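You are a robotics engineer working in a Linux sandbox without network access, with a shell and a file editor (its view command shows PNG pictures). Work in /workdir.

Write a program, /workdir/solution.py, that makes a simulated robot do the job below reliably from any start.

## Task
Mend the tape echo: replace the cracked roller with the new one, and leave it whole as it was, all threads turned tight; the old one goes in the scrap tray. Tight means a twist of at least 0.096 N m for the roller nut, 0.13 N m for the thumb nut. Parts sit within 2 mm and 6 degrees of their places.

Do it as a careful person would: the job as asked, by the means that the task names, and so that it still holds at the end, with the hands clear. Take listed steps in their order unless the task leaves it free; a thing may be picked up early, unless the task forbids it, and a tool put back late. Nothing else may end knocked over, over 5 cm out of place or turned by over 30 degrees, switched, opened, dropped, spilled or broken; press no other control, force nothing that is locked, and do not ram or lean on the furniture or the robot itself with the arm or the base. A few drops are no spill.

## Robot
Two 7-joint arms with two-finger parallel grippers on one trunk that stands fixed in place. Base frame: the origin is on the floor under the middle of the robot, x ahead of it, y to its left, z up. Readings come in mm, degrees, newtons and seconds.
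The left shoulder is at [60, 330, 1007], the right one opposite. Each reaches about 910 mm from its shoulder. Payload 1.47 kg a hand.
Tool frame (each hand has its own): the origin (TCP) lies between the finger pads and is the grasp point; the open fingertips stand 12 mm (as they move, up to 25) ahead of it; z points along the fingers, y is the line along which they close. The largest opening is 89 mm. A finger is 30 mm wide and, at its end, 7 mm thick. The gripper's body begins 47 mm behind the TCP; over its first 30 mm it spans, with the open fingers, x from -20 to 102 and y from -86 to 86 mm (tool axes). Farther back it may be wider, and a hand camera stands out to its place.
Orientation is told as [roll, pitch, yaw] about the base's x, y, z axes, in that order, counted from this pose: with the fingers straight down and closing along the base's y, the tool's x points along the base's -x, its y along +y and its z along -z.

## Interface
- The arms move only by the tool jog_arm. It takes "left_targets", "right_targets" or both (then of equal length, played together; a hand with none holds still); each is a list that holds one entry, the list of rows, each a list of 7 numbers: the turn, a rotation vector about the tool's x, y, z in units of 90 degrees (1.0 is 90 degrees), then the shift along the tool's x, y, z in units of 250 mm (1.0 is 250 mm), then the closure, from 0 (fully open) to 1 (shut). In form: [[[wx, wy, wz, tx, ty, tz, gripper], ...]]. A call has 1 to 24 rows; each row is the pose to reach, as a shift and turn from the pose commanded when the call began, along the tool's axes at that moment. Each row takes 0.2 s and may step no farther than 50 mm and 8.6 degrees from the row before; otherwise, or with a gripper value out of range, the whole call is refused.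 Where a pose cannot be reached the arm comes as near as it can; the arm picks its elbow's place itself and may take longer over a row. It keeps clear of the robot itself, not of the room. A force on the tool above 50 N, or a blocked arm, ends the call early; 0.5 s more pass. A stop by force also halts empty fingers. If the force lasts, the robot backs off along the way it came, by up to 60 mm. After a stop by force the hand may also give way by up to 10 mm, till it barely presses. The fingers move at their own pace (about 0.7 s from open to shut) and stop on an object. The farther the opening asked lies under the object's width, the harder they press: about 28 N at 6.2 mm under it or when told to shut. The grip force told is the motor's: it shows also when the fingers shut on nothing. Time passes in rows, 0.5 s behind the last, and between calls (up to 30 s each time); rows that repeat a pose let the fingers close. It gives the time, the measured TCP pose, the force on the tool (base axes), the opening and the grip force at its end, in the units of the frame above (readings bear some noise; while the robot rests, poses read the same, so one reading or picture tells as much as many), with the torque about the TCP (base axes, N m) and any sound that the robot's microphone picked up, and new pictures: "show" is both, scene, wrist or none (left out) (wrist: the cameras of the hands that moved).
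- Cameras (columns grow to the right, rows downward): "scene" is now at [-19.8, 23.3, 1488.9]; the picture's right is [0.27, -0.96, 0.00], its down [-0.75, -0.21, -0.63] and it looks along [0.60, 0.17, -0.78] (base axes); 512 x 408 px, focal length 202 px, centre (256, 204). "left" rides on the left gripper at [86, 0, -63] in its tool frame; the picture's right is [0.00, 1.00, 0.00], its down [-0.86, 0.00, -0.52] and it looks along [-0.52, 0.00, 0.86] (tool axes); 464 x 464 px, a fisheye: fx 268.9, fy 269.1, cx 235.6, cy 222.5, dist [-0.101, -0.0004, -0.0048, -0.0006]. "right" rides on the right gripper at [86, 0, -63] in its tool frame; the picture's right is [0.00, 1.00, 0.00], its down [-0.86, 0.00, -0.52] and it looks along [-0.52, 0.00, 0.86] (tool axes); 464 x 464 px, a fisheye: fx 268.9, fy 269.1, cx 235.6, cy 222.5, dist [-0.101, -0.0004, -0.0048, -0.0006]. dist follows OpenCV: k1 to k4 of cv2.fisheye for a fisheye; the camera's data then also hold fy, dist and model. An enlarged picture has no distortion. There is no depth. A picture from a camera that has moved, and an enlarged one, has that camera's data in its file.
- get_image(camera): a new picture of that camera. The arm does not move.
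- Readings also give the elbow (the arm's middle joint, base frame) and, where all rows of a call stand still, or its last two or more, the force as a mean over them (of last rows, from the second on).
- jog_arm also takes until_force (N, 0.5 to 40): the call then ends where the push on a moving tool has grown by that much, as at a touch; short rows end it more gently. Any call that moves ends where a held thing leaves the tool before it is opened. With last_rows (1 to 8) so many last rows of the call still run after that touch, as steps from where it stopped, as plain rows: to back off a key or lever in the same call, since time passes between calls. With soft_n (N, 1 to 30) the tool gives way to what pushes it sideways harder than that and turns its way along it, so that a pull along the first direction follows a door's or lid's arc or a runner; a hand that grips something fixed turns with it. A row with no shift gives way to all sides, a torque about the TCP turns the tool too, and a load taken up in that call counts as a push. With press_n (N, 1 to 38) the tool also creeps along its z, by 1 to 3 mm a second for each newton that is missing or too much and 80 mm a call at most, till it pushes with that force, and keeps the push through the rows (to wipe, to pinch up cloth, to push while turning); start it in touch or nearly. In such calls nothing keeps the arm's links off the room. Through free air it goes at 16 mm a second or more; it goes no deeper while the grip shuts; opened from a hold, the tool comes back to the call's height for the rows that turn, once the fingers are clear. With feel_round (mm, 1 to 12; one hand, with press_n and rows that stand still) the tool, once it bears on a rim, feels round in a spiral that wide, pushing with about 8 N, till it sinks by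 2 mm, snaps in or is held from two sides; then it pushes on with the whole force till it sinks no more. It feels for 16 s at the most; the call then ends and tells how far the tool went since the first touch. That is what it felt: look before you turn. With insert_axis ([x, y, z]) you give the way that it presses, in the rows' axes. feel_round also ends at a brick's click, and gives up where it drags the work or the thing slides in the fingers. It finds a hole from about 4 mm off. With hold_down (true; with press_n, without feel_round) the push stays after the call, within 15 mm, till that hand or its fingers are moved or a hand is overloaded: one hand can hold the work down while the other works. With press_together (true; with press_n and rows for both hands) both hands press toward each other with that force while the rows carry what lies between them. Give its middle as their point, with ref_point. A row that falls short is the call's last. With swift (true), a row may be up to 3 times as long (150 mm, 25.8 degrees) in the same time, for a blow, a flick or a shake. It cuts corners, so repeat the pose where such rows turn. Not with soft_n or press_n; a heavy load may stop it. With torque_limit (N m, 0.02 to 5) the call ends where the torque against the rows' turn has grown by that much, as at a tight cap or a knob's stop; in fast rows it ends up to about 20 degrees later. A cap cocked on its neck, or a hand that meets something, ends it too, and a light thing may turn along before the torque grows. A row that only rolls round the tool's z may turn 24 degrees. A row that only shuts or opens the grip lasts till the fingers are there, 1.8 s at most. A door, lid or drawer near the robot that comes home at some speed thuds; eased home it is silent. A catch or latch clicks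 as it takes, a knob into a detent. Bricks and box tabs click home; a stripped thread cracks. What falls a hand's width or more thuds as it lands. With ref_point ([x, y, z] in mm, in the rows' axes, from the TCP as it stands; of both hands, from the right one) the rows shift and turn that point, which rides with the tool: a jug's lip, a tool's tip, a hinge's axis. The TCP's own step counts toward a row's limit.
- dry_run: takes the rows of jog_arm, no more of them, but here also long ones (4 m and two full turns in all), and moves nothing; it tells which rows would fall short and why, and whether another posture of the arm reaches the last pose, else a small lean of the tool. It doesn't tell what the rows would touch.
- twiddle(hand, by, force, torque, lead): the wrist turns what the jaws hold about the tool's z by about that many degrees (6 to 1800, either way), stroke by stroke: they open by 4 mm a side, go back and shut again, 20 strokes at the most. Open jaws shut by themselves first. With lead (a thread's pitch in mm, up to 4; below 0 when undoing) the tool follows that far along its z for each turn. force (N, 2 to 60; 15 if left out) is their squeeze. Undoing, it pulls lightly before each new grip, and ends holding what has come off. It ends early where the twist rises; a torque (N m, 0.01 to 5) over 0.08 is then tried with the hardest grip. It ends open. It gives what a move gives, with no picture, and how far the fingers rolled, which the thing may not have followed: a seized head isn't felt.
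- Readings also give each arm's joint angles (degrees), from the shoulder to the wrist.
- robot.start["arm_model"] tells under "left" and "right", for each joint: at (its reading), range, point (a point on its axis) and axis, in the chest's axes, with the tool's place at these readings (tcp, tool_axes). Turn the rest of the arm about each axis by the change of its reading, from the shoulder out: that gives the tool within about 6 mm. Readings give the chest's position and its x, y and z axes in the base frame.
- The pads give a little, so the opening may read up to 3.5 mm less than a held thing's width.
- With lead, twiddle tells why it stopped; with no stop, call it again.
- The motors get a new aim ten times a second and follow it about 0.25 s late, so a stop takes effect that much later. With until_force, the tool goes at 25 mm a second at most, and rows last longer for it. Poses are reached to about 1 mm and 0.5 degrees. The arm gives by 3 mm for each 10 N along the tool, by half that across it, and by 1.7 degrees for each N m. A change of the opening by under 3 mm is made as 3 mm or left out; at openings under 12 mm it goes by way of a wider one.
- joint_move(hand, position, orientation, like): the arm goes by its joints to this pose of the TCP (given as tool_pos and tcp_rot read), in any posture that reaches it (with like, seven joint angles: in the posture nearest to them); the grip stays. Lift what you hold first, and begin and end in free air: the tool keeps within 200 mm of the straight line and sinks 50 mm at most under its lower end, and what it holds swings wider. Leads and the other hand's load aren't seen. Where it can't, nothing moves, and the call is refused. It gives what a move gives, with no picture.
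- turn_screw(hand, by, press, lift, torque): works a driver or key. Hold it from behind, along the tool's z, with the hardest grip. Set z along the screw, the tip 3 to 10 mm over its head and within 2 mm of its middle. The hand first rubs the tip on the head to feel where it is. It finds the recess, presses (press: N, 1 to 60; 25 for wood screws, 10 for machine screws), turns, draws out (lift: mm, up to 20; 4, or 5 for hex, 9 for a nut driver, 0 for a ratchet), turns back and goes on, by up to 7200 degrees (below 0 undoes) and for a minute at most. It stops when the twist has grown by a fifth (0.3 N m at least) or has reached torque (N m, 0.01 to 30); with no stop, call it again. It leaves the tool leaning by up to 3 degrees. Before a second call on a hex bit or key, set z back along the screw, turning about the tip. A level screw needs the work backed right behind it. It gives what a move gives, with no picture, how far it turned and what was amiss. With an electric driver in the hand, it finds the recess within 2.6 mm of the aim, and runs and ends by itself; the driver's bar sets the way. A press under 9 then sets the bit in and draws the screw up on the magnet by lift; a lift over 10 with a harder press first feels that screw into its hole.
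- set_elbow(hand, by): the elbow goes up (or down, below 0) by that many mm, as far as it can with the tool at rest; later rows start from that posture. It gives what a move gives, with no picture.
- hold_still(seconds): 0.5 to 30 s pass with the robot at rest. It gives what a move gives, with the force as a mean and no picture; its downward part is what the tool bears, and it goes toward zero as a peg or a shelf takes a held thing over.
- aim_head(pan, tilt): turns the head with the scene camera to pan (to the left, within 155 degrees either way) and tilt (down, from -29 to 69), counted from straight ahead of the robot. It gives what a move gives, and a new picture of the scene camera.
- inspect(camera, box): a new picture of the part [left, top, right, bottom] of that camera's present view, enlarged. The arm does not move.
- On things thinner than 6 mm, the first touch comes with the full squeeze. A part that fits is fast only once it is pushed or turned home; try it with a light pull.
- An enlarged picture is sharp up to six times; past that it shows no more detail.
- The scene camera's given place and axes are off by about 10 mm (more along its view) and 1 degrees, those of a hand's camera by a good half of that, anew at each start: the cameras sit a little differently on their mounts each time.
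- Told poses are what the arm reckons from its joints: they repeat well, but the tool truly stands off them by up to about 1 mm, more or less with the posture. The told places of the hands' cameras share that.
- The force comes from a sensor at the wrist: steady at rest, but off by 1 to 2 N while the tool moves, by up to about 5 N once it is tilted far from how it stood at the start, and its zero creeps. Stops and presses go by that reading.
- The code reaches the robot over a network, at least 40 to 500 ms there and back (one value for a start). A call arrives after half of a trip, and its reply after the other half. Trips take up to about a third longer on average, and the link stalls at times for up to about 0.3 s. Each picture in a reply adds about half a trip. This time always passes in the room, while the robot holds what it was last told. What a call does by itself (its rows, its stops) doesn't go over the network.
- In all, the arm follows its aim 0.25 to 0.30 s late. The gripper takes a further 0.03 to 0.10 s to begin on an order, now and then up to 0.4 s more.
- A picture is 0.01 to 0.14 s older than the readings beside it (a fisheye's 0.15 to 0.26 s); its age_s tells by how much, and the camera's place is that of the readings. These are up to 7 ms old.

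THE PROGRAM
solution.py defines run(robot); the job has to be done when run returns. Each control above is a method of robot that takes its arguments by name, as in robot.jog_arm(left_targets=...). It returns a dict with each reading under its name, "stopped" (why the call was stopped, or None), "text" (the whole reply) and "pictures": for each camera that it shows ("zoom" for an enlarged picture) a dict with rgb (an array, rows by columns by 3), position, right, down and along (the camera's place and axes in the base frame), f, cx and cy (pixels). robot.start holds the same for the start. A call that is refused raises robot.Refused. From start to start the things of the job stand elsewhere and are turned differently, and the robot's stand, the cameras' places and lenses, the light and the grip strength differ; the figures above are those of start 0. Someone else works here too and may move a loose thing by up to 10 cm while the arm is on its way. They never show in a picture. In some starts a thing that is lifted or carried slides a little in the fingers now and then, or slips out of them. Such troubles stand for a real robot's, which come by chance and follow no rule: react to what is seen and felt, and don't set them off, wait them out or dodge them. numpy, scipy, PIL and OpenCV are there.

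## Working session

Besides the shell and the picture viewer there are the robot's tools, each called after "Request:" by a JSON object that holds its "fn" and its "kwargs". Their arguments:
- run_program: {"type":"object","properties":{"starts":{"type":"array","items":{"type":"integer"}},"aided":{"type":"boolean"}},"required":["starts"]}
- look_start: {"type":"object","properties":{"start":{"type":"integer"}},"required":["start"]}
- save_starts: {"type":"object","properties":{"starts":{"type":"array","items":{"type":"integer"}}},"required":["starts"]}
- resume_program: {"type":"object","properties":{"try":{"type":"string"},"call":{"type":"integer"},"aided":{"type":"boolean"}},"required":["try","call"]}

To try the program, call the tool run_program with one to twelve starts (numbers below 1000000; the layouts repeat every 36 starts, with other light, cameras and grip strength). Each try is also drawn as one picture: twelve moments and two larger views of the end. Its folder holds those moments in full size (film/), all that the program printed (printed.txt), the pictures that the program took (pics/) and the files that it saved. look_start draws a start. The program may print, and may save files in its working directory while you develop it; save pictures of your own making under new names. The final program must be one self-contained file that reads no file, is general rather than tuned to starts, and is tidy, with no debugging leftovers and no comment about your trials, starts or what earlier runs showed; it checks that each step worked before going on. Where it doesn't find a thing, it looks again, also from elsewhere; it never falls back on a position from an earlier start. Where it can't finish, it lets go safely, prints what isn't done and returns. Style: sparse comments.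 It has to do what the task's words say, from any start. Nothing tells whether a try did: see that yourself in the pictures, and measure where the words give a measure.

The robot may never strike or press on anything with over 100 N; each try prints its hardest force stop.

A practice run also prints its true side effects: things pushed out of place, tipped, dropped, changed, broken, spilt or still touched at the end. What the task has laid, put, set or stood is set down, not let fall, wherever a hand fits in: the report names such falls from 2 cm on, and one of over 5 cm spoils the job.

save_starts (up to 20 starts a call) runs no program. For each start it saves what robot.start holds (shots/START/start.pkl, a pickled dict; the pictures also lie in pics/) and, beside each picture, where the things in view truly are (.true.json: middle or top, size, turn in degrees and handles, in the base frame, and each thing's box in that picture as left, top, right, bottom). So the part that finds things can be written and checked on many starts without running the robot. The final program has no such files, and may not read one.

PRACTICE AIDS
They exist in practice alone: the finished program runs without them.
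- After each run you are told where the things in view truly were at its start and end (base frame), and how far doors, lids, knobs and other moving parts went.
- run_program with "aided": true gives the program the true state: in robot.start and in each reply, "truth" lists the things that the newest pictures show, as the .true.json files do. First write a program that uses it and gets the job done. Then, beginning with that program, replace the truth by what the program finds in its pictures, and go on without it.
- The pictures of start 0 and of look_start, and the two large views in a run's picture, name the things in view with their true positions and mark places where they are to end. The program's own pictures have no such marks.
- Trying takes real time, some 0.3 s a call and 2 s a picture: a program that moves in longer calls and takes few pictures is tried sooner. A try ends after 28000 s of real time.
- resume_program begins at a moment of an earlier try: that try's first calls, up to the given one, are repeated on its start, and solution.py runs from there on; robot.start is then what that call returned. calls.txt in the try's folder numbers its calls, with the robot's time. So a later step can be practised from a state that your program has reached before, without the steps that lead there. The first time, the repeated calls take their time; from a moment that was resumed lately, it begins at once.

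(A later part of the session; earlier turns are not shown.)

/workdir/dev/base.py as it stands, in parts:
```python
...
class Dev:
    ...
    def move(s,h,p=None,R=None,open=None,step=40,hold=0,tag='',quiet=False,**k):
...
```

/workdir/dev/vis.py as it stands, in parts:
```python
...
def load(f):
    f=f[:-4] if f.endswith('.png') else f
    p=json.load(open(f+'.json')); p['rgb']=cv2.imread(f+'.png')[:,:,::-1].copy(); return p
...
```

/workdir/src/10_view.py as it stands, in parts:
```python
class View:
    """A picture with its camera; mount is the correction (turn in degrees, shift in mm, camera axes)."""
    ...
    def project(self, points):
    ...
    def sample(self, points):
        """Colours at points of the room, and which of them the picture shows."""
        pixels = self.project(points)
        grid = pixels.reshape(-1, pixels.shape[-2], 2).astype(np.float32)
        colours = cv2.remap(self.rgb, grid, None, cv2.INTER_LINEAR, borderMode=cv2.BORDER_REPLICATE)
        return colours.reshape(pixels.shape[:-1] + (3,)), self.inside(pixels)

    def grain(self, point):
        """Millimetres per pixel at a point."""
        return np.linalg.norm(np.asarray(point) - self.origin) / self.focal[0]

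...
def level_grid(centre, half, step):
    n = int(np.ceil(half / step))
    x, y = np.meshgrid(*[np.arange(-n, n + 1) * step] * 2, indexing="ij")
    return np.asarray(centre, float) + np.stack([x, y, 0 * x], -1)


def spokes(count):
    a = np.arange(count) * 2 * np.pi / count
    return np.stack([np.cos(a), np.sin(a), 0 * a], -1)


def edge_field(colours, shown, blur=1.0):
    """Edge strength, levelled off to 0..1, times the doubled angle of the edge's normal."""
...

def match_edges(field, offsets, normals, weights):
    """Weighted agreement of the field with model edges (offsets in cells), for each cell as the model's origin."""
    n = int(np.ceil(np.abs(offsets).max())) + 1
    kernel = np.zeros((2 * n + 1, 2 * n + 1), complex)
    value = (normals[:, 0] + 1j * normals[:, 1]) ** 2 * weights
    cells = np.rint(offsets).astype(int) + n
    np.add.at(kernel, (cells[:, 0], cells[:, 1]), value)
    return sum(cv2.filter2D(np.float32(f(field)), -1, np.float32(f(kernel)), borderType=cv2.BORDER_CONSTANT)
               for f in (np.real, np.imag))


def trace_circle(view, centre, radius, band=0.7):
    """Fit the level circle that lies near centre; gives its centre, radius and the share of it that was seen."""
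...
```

```bash
cd /workdir; mkdir -p build
cat > src/05_parts.py <<'E'
UP = np.array([0.0, 0.0, 1.0])
DOWN = np.diag([-1.0, 1.0, -1.0])

# The echo's own frame lies on the table midway between the two studs, x to its back, y to its left (mm).
DECK, COVER_TOP, STUD_TIP, SPINDLE_TIP = 58.0, 99.0, 107.0, 89.2
STUD_Y, SPINDLE_Y = 75.0, -25.0
# Boxes as x from, x to, y from, y to, top.
BODY = (-60, 150, -150, 150, DECK)
CHAMBER = (62, 135, -102, 102, 73)
FITTINGS = ((-78, -60, -60, 60, 45), (17, 26, -105, 105, 76), (3, 18, 8, 63, 72), (-6, 6, 69, 81, STUD_TIP),
            (-6, 6, -81, -69, STUD_TIP), (-4, 4, -29, -21, SPINDLE_TIP))
TRAY_HALF, TRAY_FLOOR, TRAY_RIM = 75.0, 4.0, 25.0
CARRY = 126.0
TRIES = 5


@dataclass(frozen=True)
class Kind:
    width: float
    height: float
    rings: tuple            # radii of the circles round each hole on its top, the sharpest first
    face: float             # radius at which its colour is read
    warm: bool = False      # brass or orange rather than grey
    bite: float = 2.0       # height of the fingertips over its underside in a grip
    aside: float = 0.0      # how far off the fingers' middle it is held, to spare the tape
    holes: tuple = (0.0,)
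    length: float = 0.0
    hollow: float = 0.0     # depth of the recess under its top
    twist: float = 0.0      # N m to which it is tightened


THUMB_NUT = Kind(24, 12, (3.3, 11.1), 7, twist=0.2)
ROLLER_NUT = Kind(21, 10, (3.3, 9.9), 6.5, warm=True, twist=0.15)
COLLAR = Kind(17, 8, (8.3, 4.3), 6)
OLD_ROLLER = Kind(27, 14, (7.0, 13.0), 10, warm=True, bite=7, aside=5)
NEW_ROLLER = Kind(27, 14, (7.0, 13.0), 10, bite=7, aside=5)
COVER = Kind(56, 15, (4.25,), 9, bite=3, holes=(-STUD_Y, STUD_Y), length=184, hollow=12)


@dataclass(eq=False)
class Part:
    name: str
    kind: Kind
    seat: np.ndarray        # places are those of the middle of the underside
    tip: float              # level of the end of the stud or spindle that it sits on
    place: np.ndarray
    yaw: float = 0.0
    fitted: bool = True
    lost: bool = False

    def holes(self, place, yaw):
        return [place + turn_z(yaw) @ [0, y, self.kind.height] for y in self.kind.holes]


class Trouble(Exception):
    """A step has not worked out."""


E
cat > src/20_find.py <<'E'


def turn_z(yaw):
    return Rotation.from_euler("z", yaw, degrees=True).as_matrix()


def apart(a, b):
    return float(np.hypot(a[0] - b[0], a[1] - b[1]))


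def level(place, z):
    return np.array([place[0], place[1], z], float)


def outline(x0, x1, y0, y1, pitch):
    """Points and normals along a rectangle."""
    xs, ys = np.arange(x0 + pitch / 2, x1, pitch), np.arange(y0 + pitch / 2, y1, pitch)
    points = [(x, y) for y in (y0, y1) for x in xs] + [(x, y) for x in (x0, x1) for y in ys]
    return np.array(points), np.array([(0, 1)] * (2 * len(xs)) + [(1, 0)] * (2 * len(ys)), float)


def circle(x, y, radius, count):
    ways = spokes(count)[:, :2]
    return np.array([x, y]) + radius * ways, ways


def join(*shapes):
    return tuple(np.vstack(part) for part in zip(*shapes))


def match_shape(view, layers, centre, half, step, yaws):
    """Best score, place and yaw of a shape given as (height, points, normals) layers over the level of centre."""
    size = max(np.abs(points).max() for _, points, _ in layers)
    total = sum(len(points) for _, points, _ in layers)
    grid = level_grid(centre, half + size, step)
    fields = [edge_field(*view.sample(grid + height * UP)) for height, _, _ in layers]
    near = np.abs(grid - centre).max(-1) <= half
    best = (-1.0, np.array(centre, float), 0.0)
    for yaw in yaws:
        turn = turn_z(yaw)[:2, :2].T
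        score = near * sum(match_edges(field, points @ turn / step, normals @ turn)
                           for field, (_, points, normals) in zip(fields, layers)) / total
        cell = np.unravel_index(score.argmax(), score.shape)
        if score[cell] > best[0]:
            best = (float(score[cell]), grid[cell], float(yaw))
    return best


def match_echo(view, centre, half, rises, yaws, step):
    """Score, place and yaw of the closed tape echo."""
    top = join(outline(-28, 28, -92, 92, 6), circle(0, STUD_Y, 11.5, 12), circle(0, -STUD_Y, 11.5, 12))
    layers = [(DECK, *outline(-55, 145, -141, 141, 6)), (COVER_TOP + 4, *top)]
    return max((match_shape(view, layers, centre + rise * UP, half, step, yaws) for rise in rises),
               key=lambda found: found[0])


def refine_echo(view, centre, yaw):
    return match_echo(view, centre, 25, np.arange(-20, 21, 4), yaw + np.arange(-4, 4.1, 1), 2.5)


def match_rings(view, kind, centre, half, count):
    """The likeliest places of a part's rings on the level of centre, with their scores."""
    step = max(0.35, 0.8 * view.grain(centre))
    grid = level_grid(centre, half + max(kind.rings) + 2, step)
    points, normals = join(*[circle(0, 0, radius / step, 72) for radius in kind.rings])
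    score = match_edges(edge_field(*view.sample(grid), 1.2), points, normals) / len(points)
    score *= np.abs(grid - centre).max(-1) <= half
    peaks = (score == maximum_filter(score, int(8 / step) + 1)) & (score > 0.12)
    order = np.argsort(-score[peaks])[:count]
    return list(zip(score[peaks][order], grid[peaks][order]))


def has_colour(view, kind, centre):
    red, _, blue = np.median(view.sample(centre + kind.face * spokes(24))[0], 0)
    return ((red - blue) / (red + blue + 6) > 0.33) == kind.warm


def sight(view, kind, centre, half):
    """The middle of a part's hole on the level of centre and no farther from it than half, or None."""
    for score, place in match_rings(view, kind, centre, half, 3):
        place, radius, share = trace_circle(view, place, kind.rings[0])
        if score > 0.22 and share > 0.3 and abs(radius / kind.rings[0] - 1) < 0.12 and has_colour(view, kind, place):
            return place
    return None


def find_tray(view, centre, half):
    """The middle of the red tray's floor, or None."""
    step = 3
    grid = level_grid(centre + 0.7 * TRAY_RIM * UP, half, step)
    colours, shown = view.sample(grid)
    red = shown & (colours[..., 0] > 2.1 * colours[..., 1:].max(-1) + 8)
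    red = cv2.morphologyEx(red.astype(np.uint8), cv2.MORPH_OPEN, np.ones((3, 3), np.uint8))
    for contour in cv2.findContours(red, cv2.RETR_EXTERNAL, cv2.CHAIN_APPROX_SIMPLE)[0]:
        (col, row), sides, _ = cv2.minAreaRect(contour)
        if 70 < min(sides) * step and 100 < max(sides) * step < 2 * TRAY_HALF:
            return level(grid[round(row), round(col)], centre[2] + TRAY_FLOOR)
    return None


def table_colour(view, grid, sample):
    """Which cells show the same colour as most of the sample cells."""
    colours, shown = view.sample(grid)
    hue = np.log(colours + 6)
    hue -= hue.mean(-1, keepdims=True)
    return shown & (np.linalg.norm(hue - np.median(hue[shown & sample], 0), axis=-1) < 0.2)


def fit_mount(sightings, top):
    """A hand camera's mount and the place of a mark at known height, from its pixel in several pictures."""
    def misfit(x):
        views = [View(picture, x[:6]) for picture, _ in sightings]
        errors = [(view.project(level(x[6:], top[2])) - pixel) * view.grain(top)
                  for view, (_, pixel) in zip(views, sightings)]
        return np.concatenate(errors + [0.13 * x[:3], 0.016 * x[3:6]])

    fit = least_squares(misfit, np.r_[np.zeros(6), top[:2]], loss="soft_l1", f_scale=0.2)
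    return fit.x[:6], level(fit.x[6:], top[2]), float(np.median(np.abs(fit.fun[:-6])))
E
python3 - <<'E'
s=open('/workdir/src/10_view.py').read()
s=s.replace('''def match_edges(field, offsets, normals, weights):
    """Weighted agreement of the field with model edges (offsets in cells), for each cell as the model's origin."""''','''def match_edges(field, offsets, normals):
    """Summed agreement of the field with model edges (offsets in cells), for each cell as the model's origin."""''')
s=s.replace('''    value = (normals[:, 0] + 1j * normals[:, 1]) ** 2 * weights
''','').replace("(cells[:, 0], cells[:, 1]), value)","(cells[:, 0], cells[:, 1]), (normals[:, 0] + 1j * normals[:, 1]) ** 2)")
open('/workdir/src/10_view.py','w').write(s)
E
cat > src/30_hand.py <<'E'


def fingertip(opening):
    """How far the fingertips stand ahead of the TCP."""
    return np.sqrt(56.9 ** 2 - (opening / 2 - 8) ** 2) - 31.65


def gripper_points(opening):
    """Points of the tool's frame that fill the undersides of fingers, knuckles, body and camera."""
    half = opening / 2
    slabs = ((-15, 15, half + 9, fingertip(opening)), (-15, 15, half + 15, 0), (-20, 20, half + 42, -15),
             (-20, 105, 86, -45), (-45, 135, 86, -75))
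    return np.array([(x, y, z) for x0, x1, side, z in slabs
                     for x in np.linspace(x0, x1, 2 + (x1 - x0) // 12) for y in np.linspace(-side, side, 13)])


class Hand:
    """One arm. Its pose is the place of a working point, the turn about the upright (counted the way that
    the wrist has room for) and a lean that lengthens its reach."""

    WRIST_REACH, WRIST_OUT, WRIST_UP = 645.0, 76.0, 247.0

    def __init__(self, robot, side):
        self.robot, self.side, self.reply = robot, side, robot.start
        self.sign = 1 if side == "left" else -1
        joint = np.array(robot.start["arm_model"][side]["point"][0])
        self.shoulder = np.array(robot.start["chest position"]) + joint @ np.array(robot.start["chest axes"])
        self.lens, self.lens_pose = robot.start["pictures"][side], self.measured()
        self.mount = np.zeros(6)
        self.point = np.zeros(3)
        self.closure = 0.0
        self.load = None
        self.sync()

    def read(self, name):
        return self.reply[f"{self.side}_{name}"]

    def measured(self):
        turn = Rotation.from_euler("xyz", self.read("tcp_rot"), degrees=True).as_matrix()
        return np.array(self.read("tool_pos"), float), turn @ DOWN

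    def attitude(self, turn, lean):
        return Rotation.from_rotvec(lean, degrees=True).as_matrix() @ turn_z(self.sign * turn) @ DOWN

    def sync(self):
        """Take the measured pose for the commanded one."""
        self.tcp, axes = self.measured()
        tilt = np.cross(axes[:, 2], UP)
        self.lean = np.degrees(tilt / np.sinc(np.arcsin(np.linalg.norm(tilt)) / np.pi))
        upright = Rotation.from_rotvec(-self.lean, degrees=True).as_matrix() @ axes @ DOWN
        turn = self.sign * np.degrees(np.arctan2(upright[1, 0], upright[0, 0]))
        self.turn = turn + 360 * round((self.read("joint angles")[6] + 150 - turn) / 360)

    @property
    def place(self):
        return self.tcp + self.attitude(self.turn, self.lean) @ self.point

    @property
    def actual(self):
        tcp, axes = self.measured()
        return tcp + axes @ self.point

    def lean_for(self, place, turn):
        """The least lean with which the working point gets to place."""
        away = place - self.attitude(turn, np.zeros(3)) @ (self.point * [1, 1, 0]) - self.shoulder
        angles = np.radians(np.arange(0, 45, 0.25))
        length = self.WRIST_UP + self.point[2]
        out = np.hypot(*away[:2]) - self.WRIST_OUT * np.cos(angles) - length * np.sin(angles)
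        up = away[2] + length * np.cos(angles) - self.WRIST_OUT * np.sin(angles)
        angle = angles[np.maximum(np.hypot(out, up), self.WRIST_REACH).argmin()]
        return np.degrees(angle) * np.cross(away, UP) / np.hypot(*away[:2])

    def jog(self, rows, **options):
        self.reply = self.robot.jog_arm(**{f"{self.side}_targets": [np.array(rows).tolist()]}, **options)

    def go(self, place=None, turn=None, lean=None, step=40.0, hold=0, **guard):
        """Move the working point in a straight line; tells whether a guard has ended the move."""
        place = self.place if place is None else place
        turn = self.turn if turn is None else turn
        begin = np.r_[self.place, self.turn, self.lean]
        end = np.r_[place, turn, self.lean_for(place, turn) if lean is None else lean]
        way = end - begin
        count = int(max(np.linalg.norm(way[:3]) / step, (abs(way[3]) + np.linalg.norm(way[4:])) / 8)) + 1
        poses = np.linspace(begin, end, count + 1)[1:]
        poses = np.vstack([poses] + [end] * hold)
        for stretch in np.array_split(poses, (len(poses) + 20) // 21):
            if self.follow(stretch, guard):
                return True
        return False

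    def follow(self, poses, guard):
        axes, rows = self.attitude(self.turn, self.lean), []
        for pose in poses:
            aim = self.attitude(pose[3], pose[4:])
            tcp = pose[:3] - aim @ self.point
            rows.append([*Rotation.from_matrix(axes.T @ aim).as_rotvec(degrees=True) / 90,
                         *(tcp - self.tcp) @ axes / 250, self.closure])
        self.jog(rows, **guard)
        self.tcp, self.turn, self.lean = tcp, pose[3], pose[4:]
        miss = np.linalg.norm(self.measured()[0] - tcp)
        stopped = self.reply["stopped"]
        if stopped or miss > 1.8 or "press_n" in guard:
            self.sync()
        if self.load and not self.holds(self.load):
            raise Trouble(f"the {self.load.name} has slipped out of the fingers")
        if not guard and (stopped or miss > 15):
            raise Trouble(f"the {self.side} hand did not get where it should ({stopped or 'out of reach'})")
        return bool(stopped)

    def fingers(self, opening):
        self.closure = float(np.clip(1 - opening / 89, 0, 1))
        self.jog([[0] * 6 + [self.closure]] * 2)

    def holds(self, part):
        return self.read("finger_force") > 5 and abs(self.read("opening") - part.kind.width) < 4

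    def twiddle(self, by, **options):
        self.reply = self.robot.twiddle(hand=self.side, by=by, force=20, lead=float(np.sign(by)), **options)
        self.closure = 1.0 if self.read("finger_force") > 5 else 1 - self.read("opening") / 89
        self.sync()

    def survey(self):
        return View(self.robot.get_image(camera=self.side)["pictures"][self.side], self.mount)

    def look(self, point, half):
        """An enlarged picture of what lies within half of a point."""
        (tcp, axes), (lens_tcp, lens_axes) = self.measured(), self.lens_pose
        view = View(self.lens, self.mount)
        point = lens_tcp + lens_axes @ axes.T @ (point - tcp)
        size = int(np.clip(half / view.grain(point), 39, 200))
        left, top = (int(np.clip(pixel - size, 0, end - 2 * size))
                     for pixel, end in zip(view.project(point), view.rgb.shape[1::-1]))
        reply = self.robot.inspect(camera=self.side, box=[left, top, left + 2 * size, top + 2 * size])
        return View(reply["pictures"]["zoom"], self.mount)
E
cat > /tmp/t.py <<'E'
import sys,glob,json,time; sys.path.insert(0,'/workdir/dev')
from vis import load
exec(''.join(open(f).read() for f in sorted(glob.glob('/workdir/src/[0-3]*.py'))))
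np.set_printoptions(precision=2, suppress=True, linewidth=200)
ims=[]
for s,(X,Y) in((1,(640,-70)),(4,(640,30)),(5,(640,-20)),(13,(690,30))):
    c=np.array([X,Y,740.]); g=level_grid(c,520,5); bare=np.zeros(g.shape[:2],bool)
    d=g-c; out=np.hypot(np.maximum(np.abs(d[...,0]-45)-105,0),np.maximum(np.abs(d[...,1])-150,0)); smp=(out>15)&(out<80)
    for f in ('002_left','005_right'):
        v=View(load(f'/workdir/runs/011_start{s}/pics/{f}'))
        bare|=table_colour(v,g,smp); t=time.time()
        print(s,f,'tray',find_tray(v,c,520),[(round(a,2),b) for a,b in match_rings(v,NEW_ROLLER,level(v.origin+[130,0,0],754),260,3)],time.time()-t)
    ims.append(cv2.resize(bare[::-1,::-1].astype(np.uint8)*255,None,fx=2,fy=2,interpolation=0)[100:340])
cv2.imwrite('/tmp/m.png',np.vstack([np.hstack(ims[:2]),np.hstack(ims[2:])]))
for s in range(20):
    T={t['name']:t for f in glob.glob(f'/workdir/shots/{s}/pics/*.true.json') for t in json.load(open(f))['things']}
    c=np.array(T['head cover']['centre']); c[2]=740
    r=find_tray(View(load(f'/workdir/shots/{s}/pics/000_left')),c,520); print(s,None if r is None else r-c,end='; ')
E
python3 /tmp/t.py
```

```text
1 002_left tray [649. 206. 744.] [(np.float32(0.61), array([706.56, -77.58, 754.  ])), (np.float32(0.6), array([570.13, -90.76, 754.  ])), (np.float32(0.55), array([571.07, -48.42, 754.  ]))] 0.1316356658935547
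1 005_right tray None [(np.float32(0.89), array([ 633.97, -315.42,  754.  ])), (np.float32(0.63), array([713.28, -73.72, 754.  ])), (np.float32(0.62), array([578.27, -93.54, 754.  ]))] 0.09444475173950195
4 002_left tray [658. 303. 744.] [(np.float32(0.55), array([579.43,  48.98, 754.  ])), (np.float32(0.53), array([579.43,   6.63, 754.  ])), (np.float32(0.51), array([718.72,  15.1 , 754.  ]))] 0.0888664722442627
4 005_right tray None [(np.float32(0.78), array([ 650.27, -199.8 ,  754.  ])), (np.float32(0.57), array([582.43,  47.07, 754.  ])), (np.float32(0.56), array([582.43,   4.67, 754.  ]))] 0.09468889236450195
5 002_left tray [658. 262. 744.] [(np.float32(0.64), array([721.16, -19.58, 754.  ])), (np.float32(0.61), array([582.93,   8.63, 754.  ])), (np.float32(0.6), array([582.93, -31.81, 754.  ]))] 0.08931851387023926
5 005_right tray None [(np.float32(0.87), array([ 626.32, -302.65,  754.  ])), (np.float32(0.62), array([573.44, -35.39, 754.  ])), (np.float32(0.61), array([572.49,   7.11, 754.  ]))] 0.09187769889831543
13 002_left tray [702. 312. 744.] [(np.float32(0.63), array([625.19,  12.31, 754.  ])), (np.float32(0.61), array([624.25,  55.48, 754.  ])), (np.float32(0.59), array([762.21,  23.57, 754.  ]))] 0.09399080276489258
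13 005_right tray None [(np.float32(0.9), array([ 643.09, -234.76,  754.  ])), (np.float32(0.59), array([630.84,   9.28, 754.  ])), (np.float32(0.56), array([631.78,  52.62, 754.  ]))] 0.09113478660583496
0 [ 12. 276.   4.]; 1 [  6. 276.   4.]; 2 [  9. 282.   4.]; 3 [ 15. 282.   4.]; 4 [ 12. 273.   4.]; 5 [ 18. 282.   4.]; 6 [ 12. 285.   4.]; 7 [  9. 273.   4.]; 8 [  6. 282.   4.]; 9 [ 18. 282.   4.]; 10 [ 30. 288.   4.]; 11 [ 12. 264.   4.]; 12 [ 18. 273.   4.]; 13 [ 12. 285.   4.]; 14 [ 12. 276.   4.]; 15 [  6. 282.   4.]; 16 [ 18. 288.   4.]; 17 [  6. 276.   4.]; 18 [  0. 282.   4.]; 19 [  3. 282.   4.]; 
```

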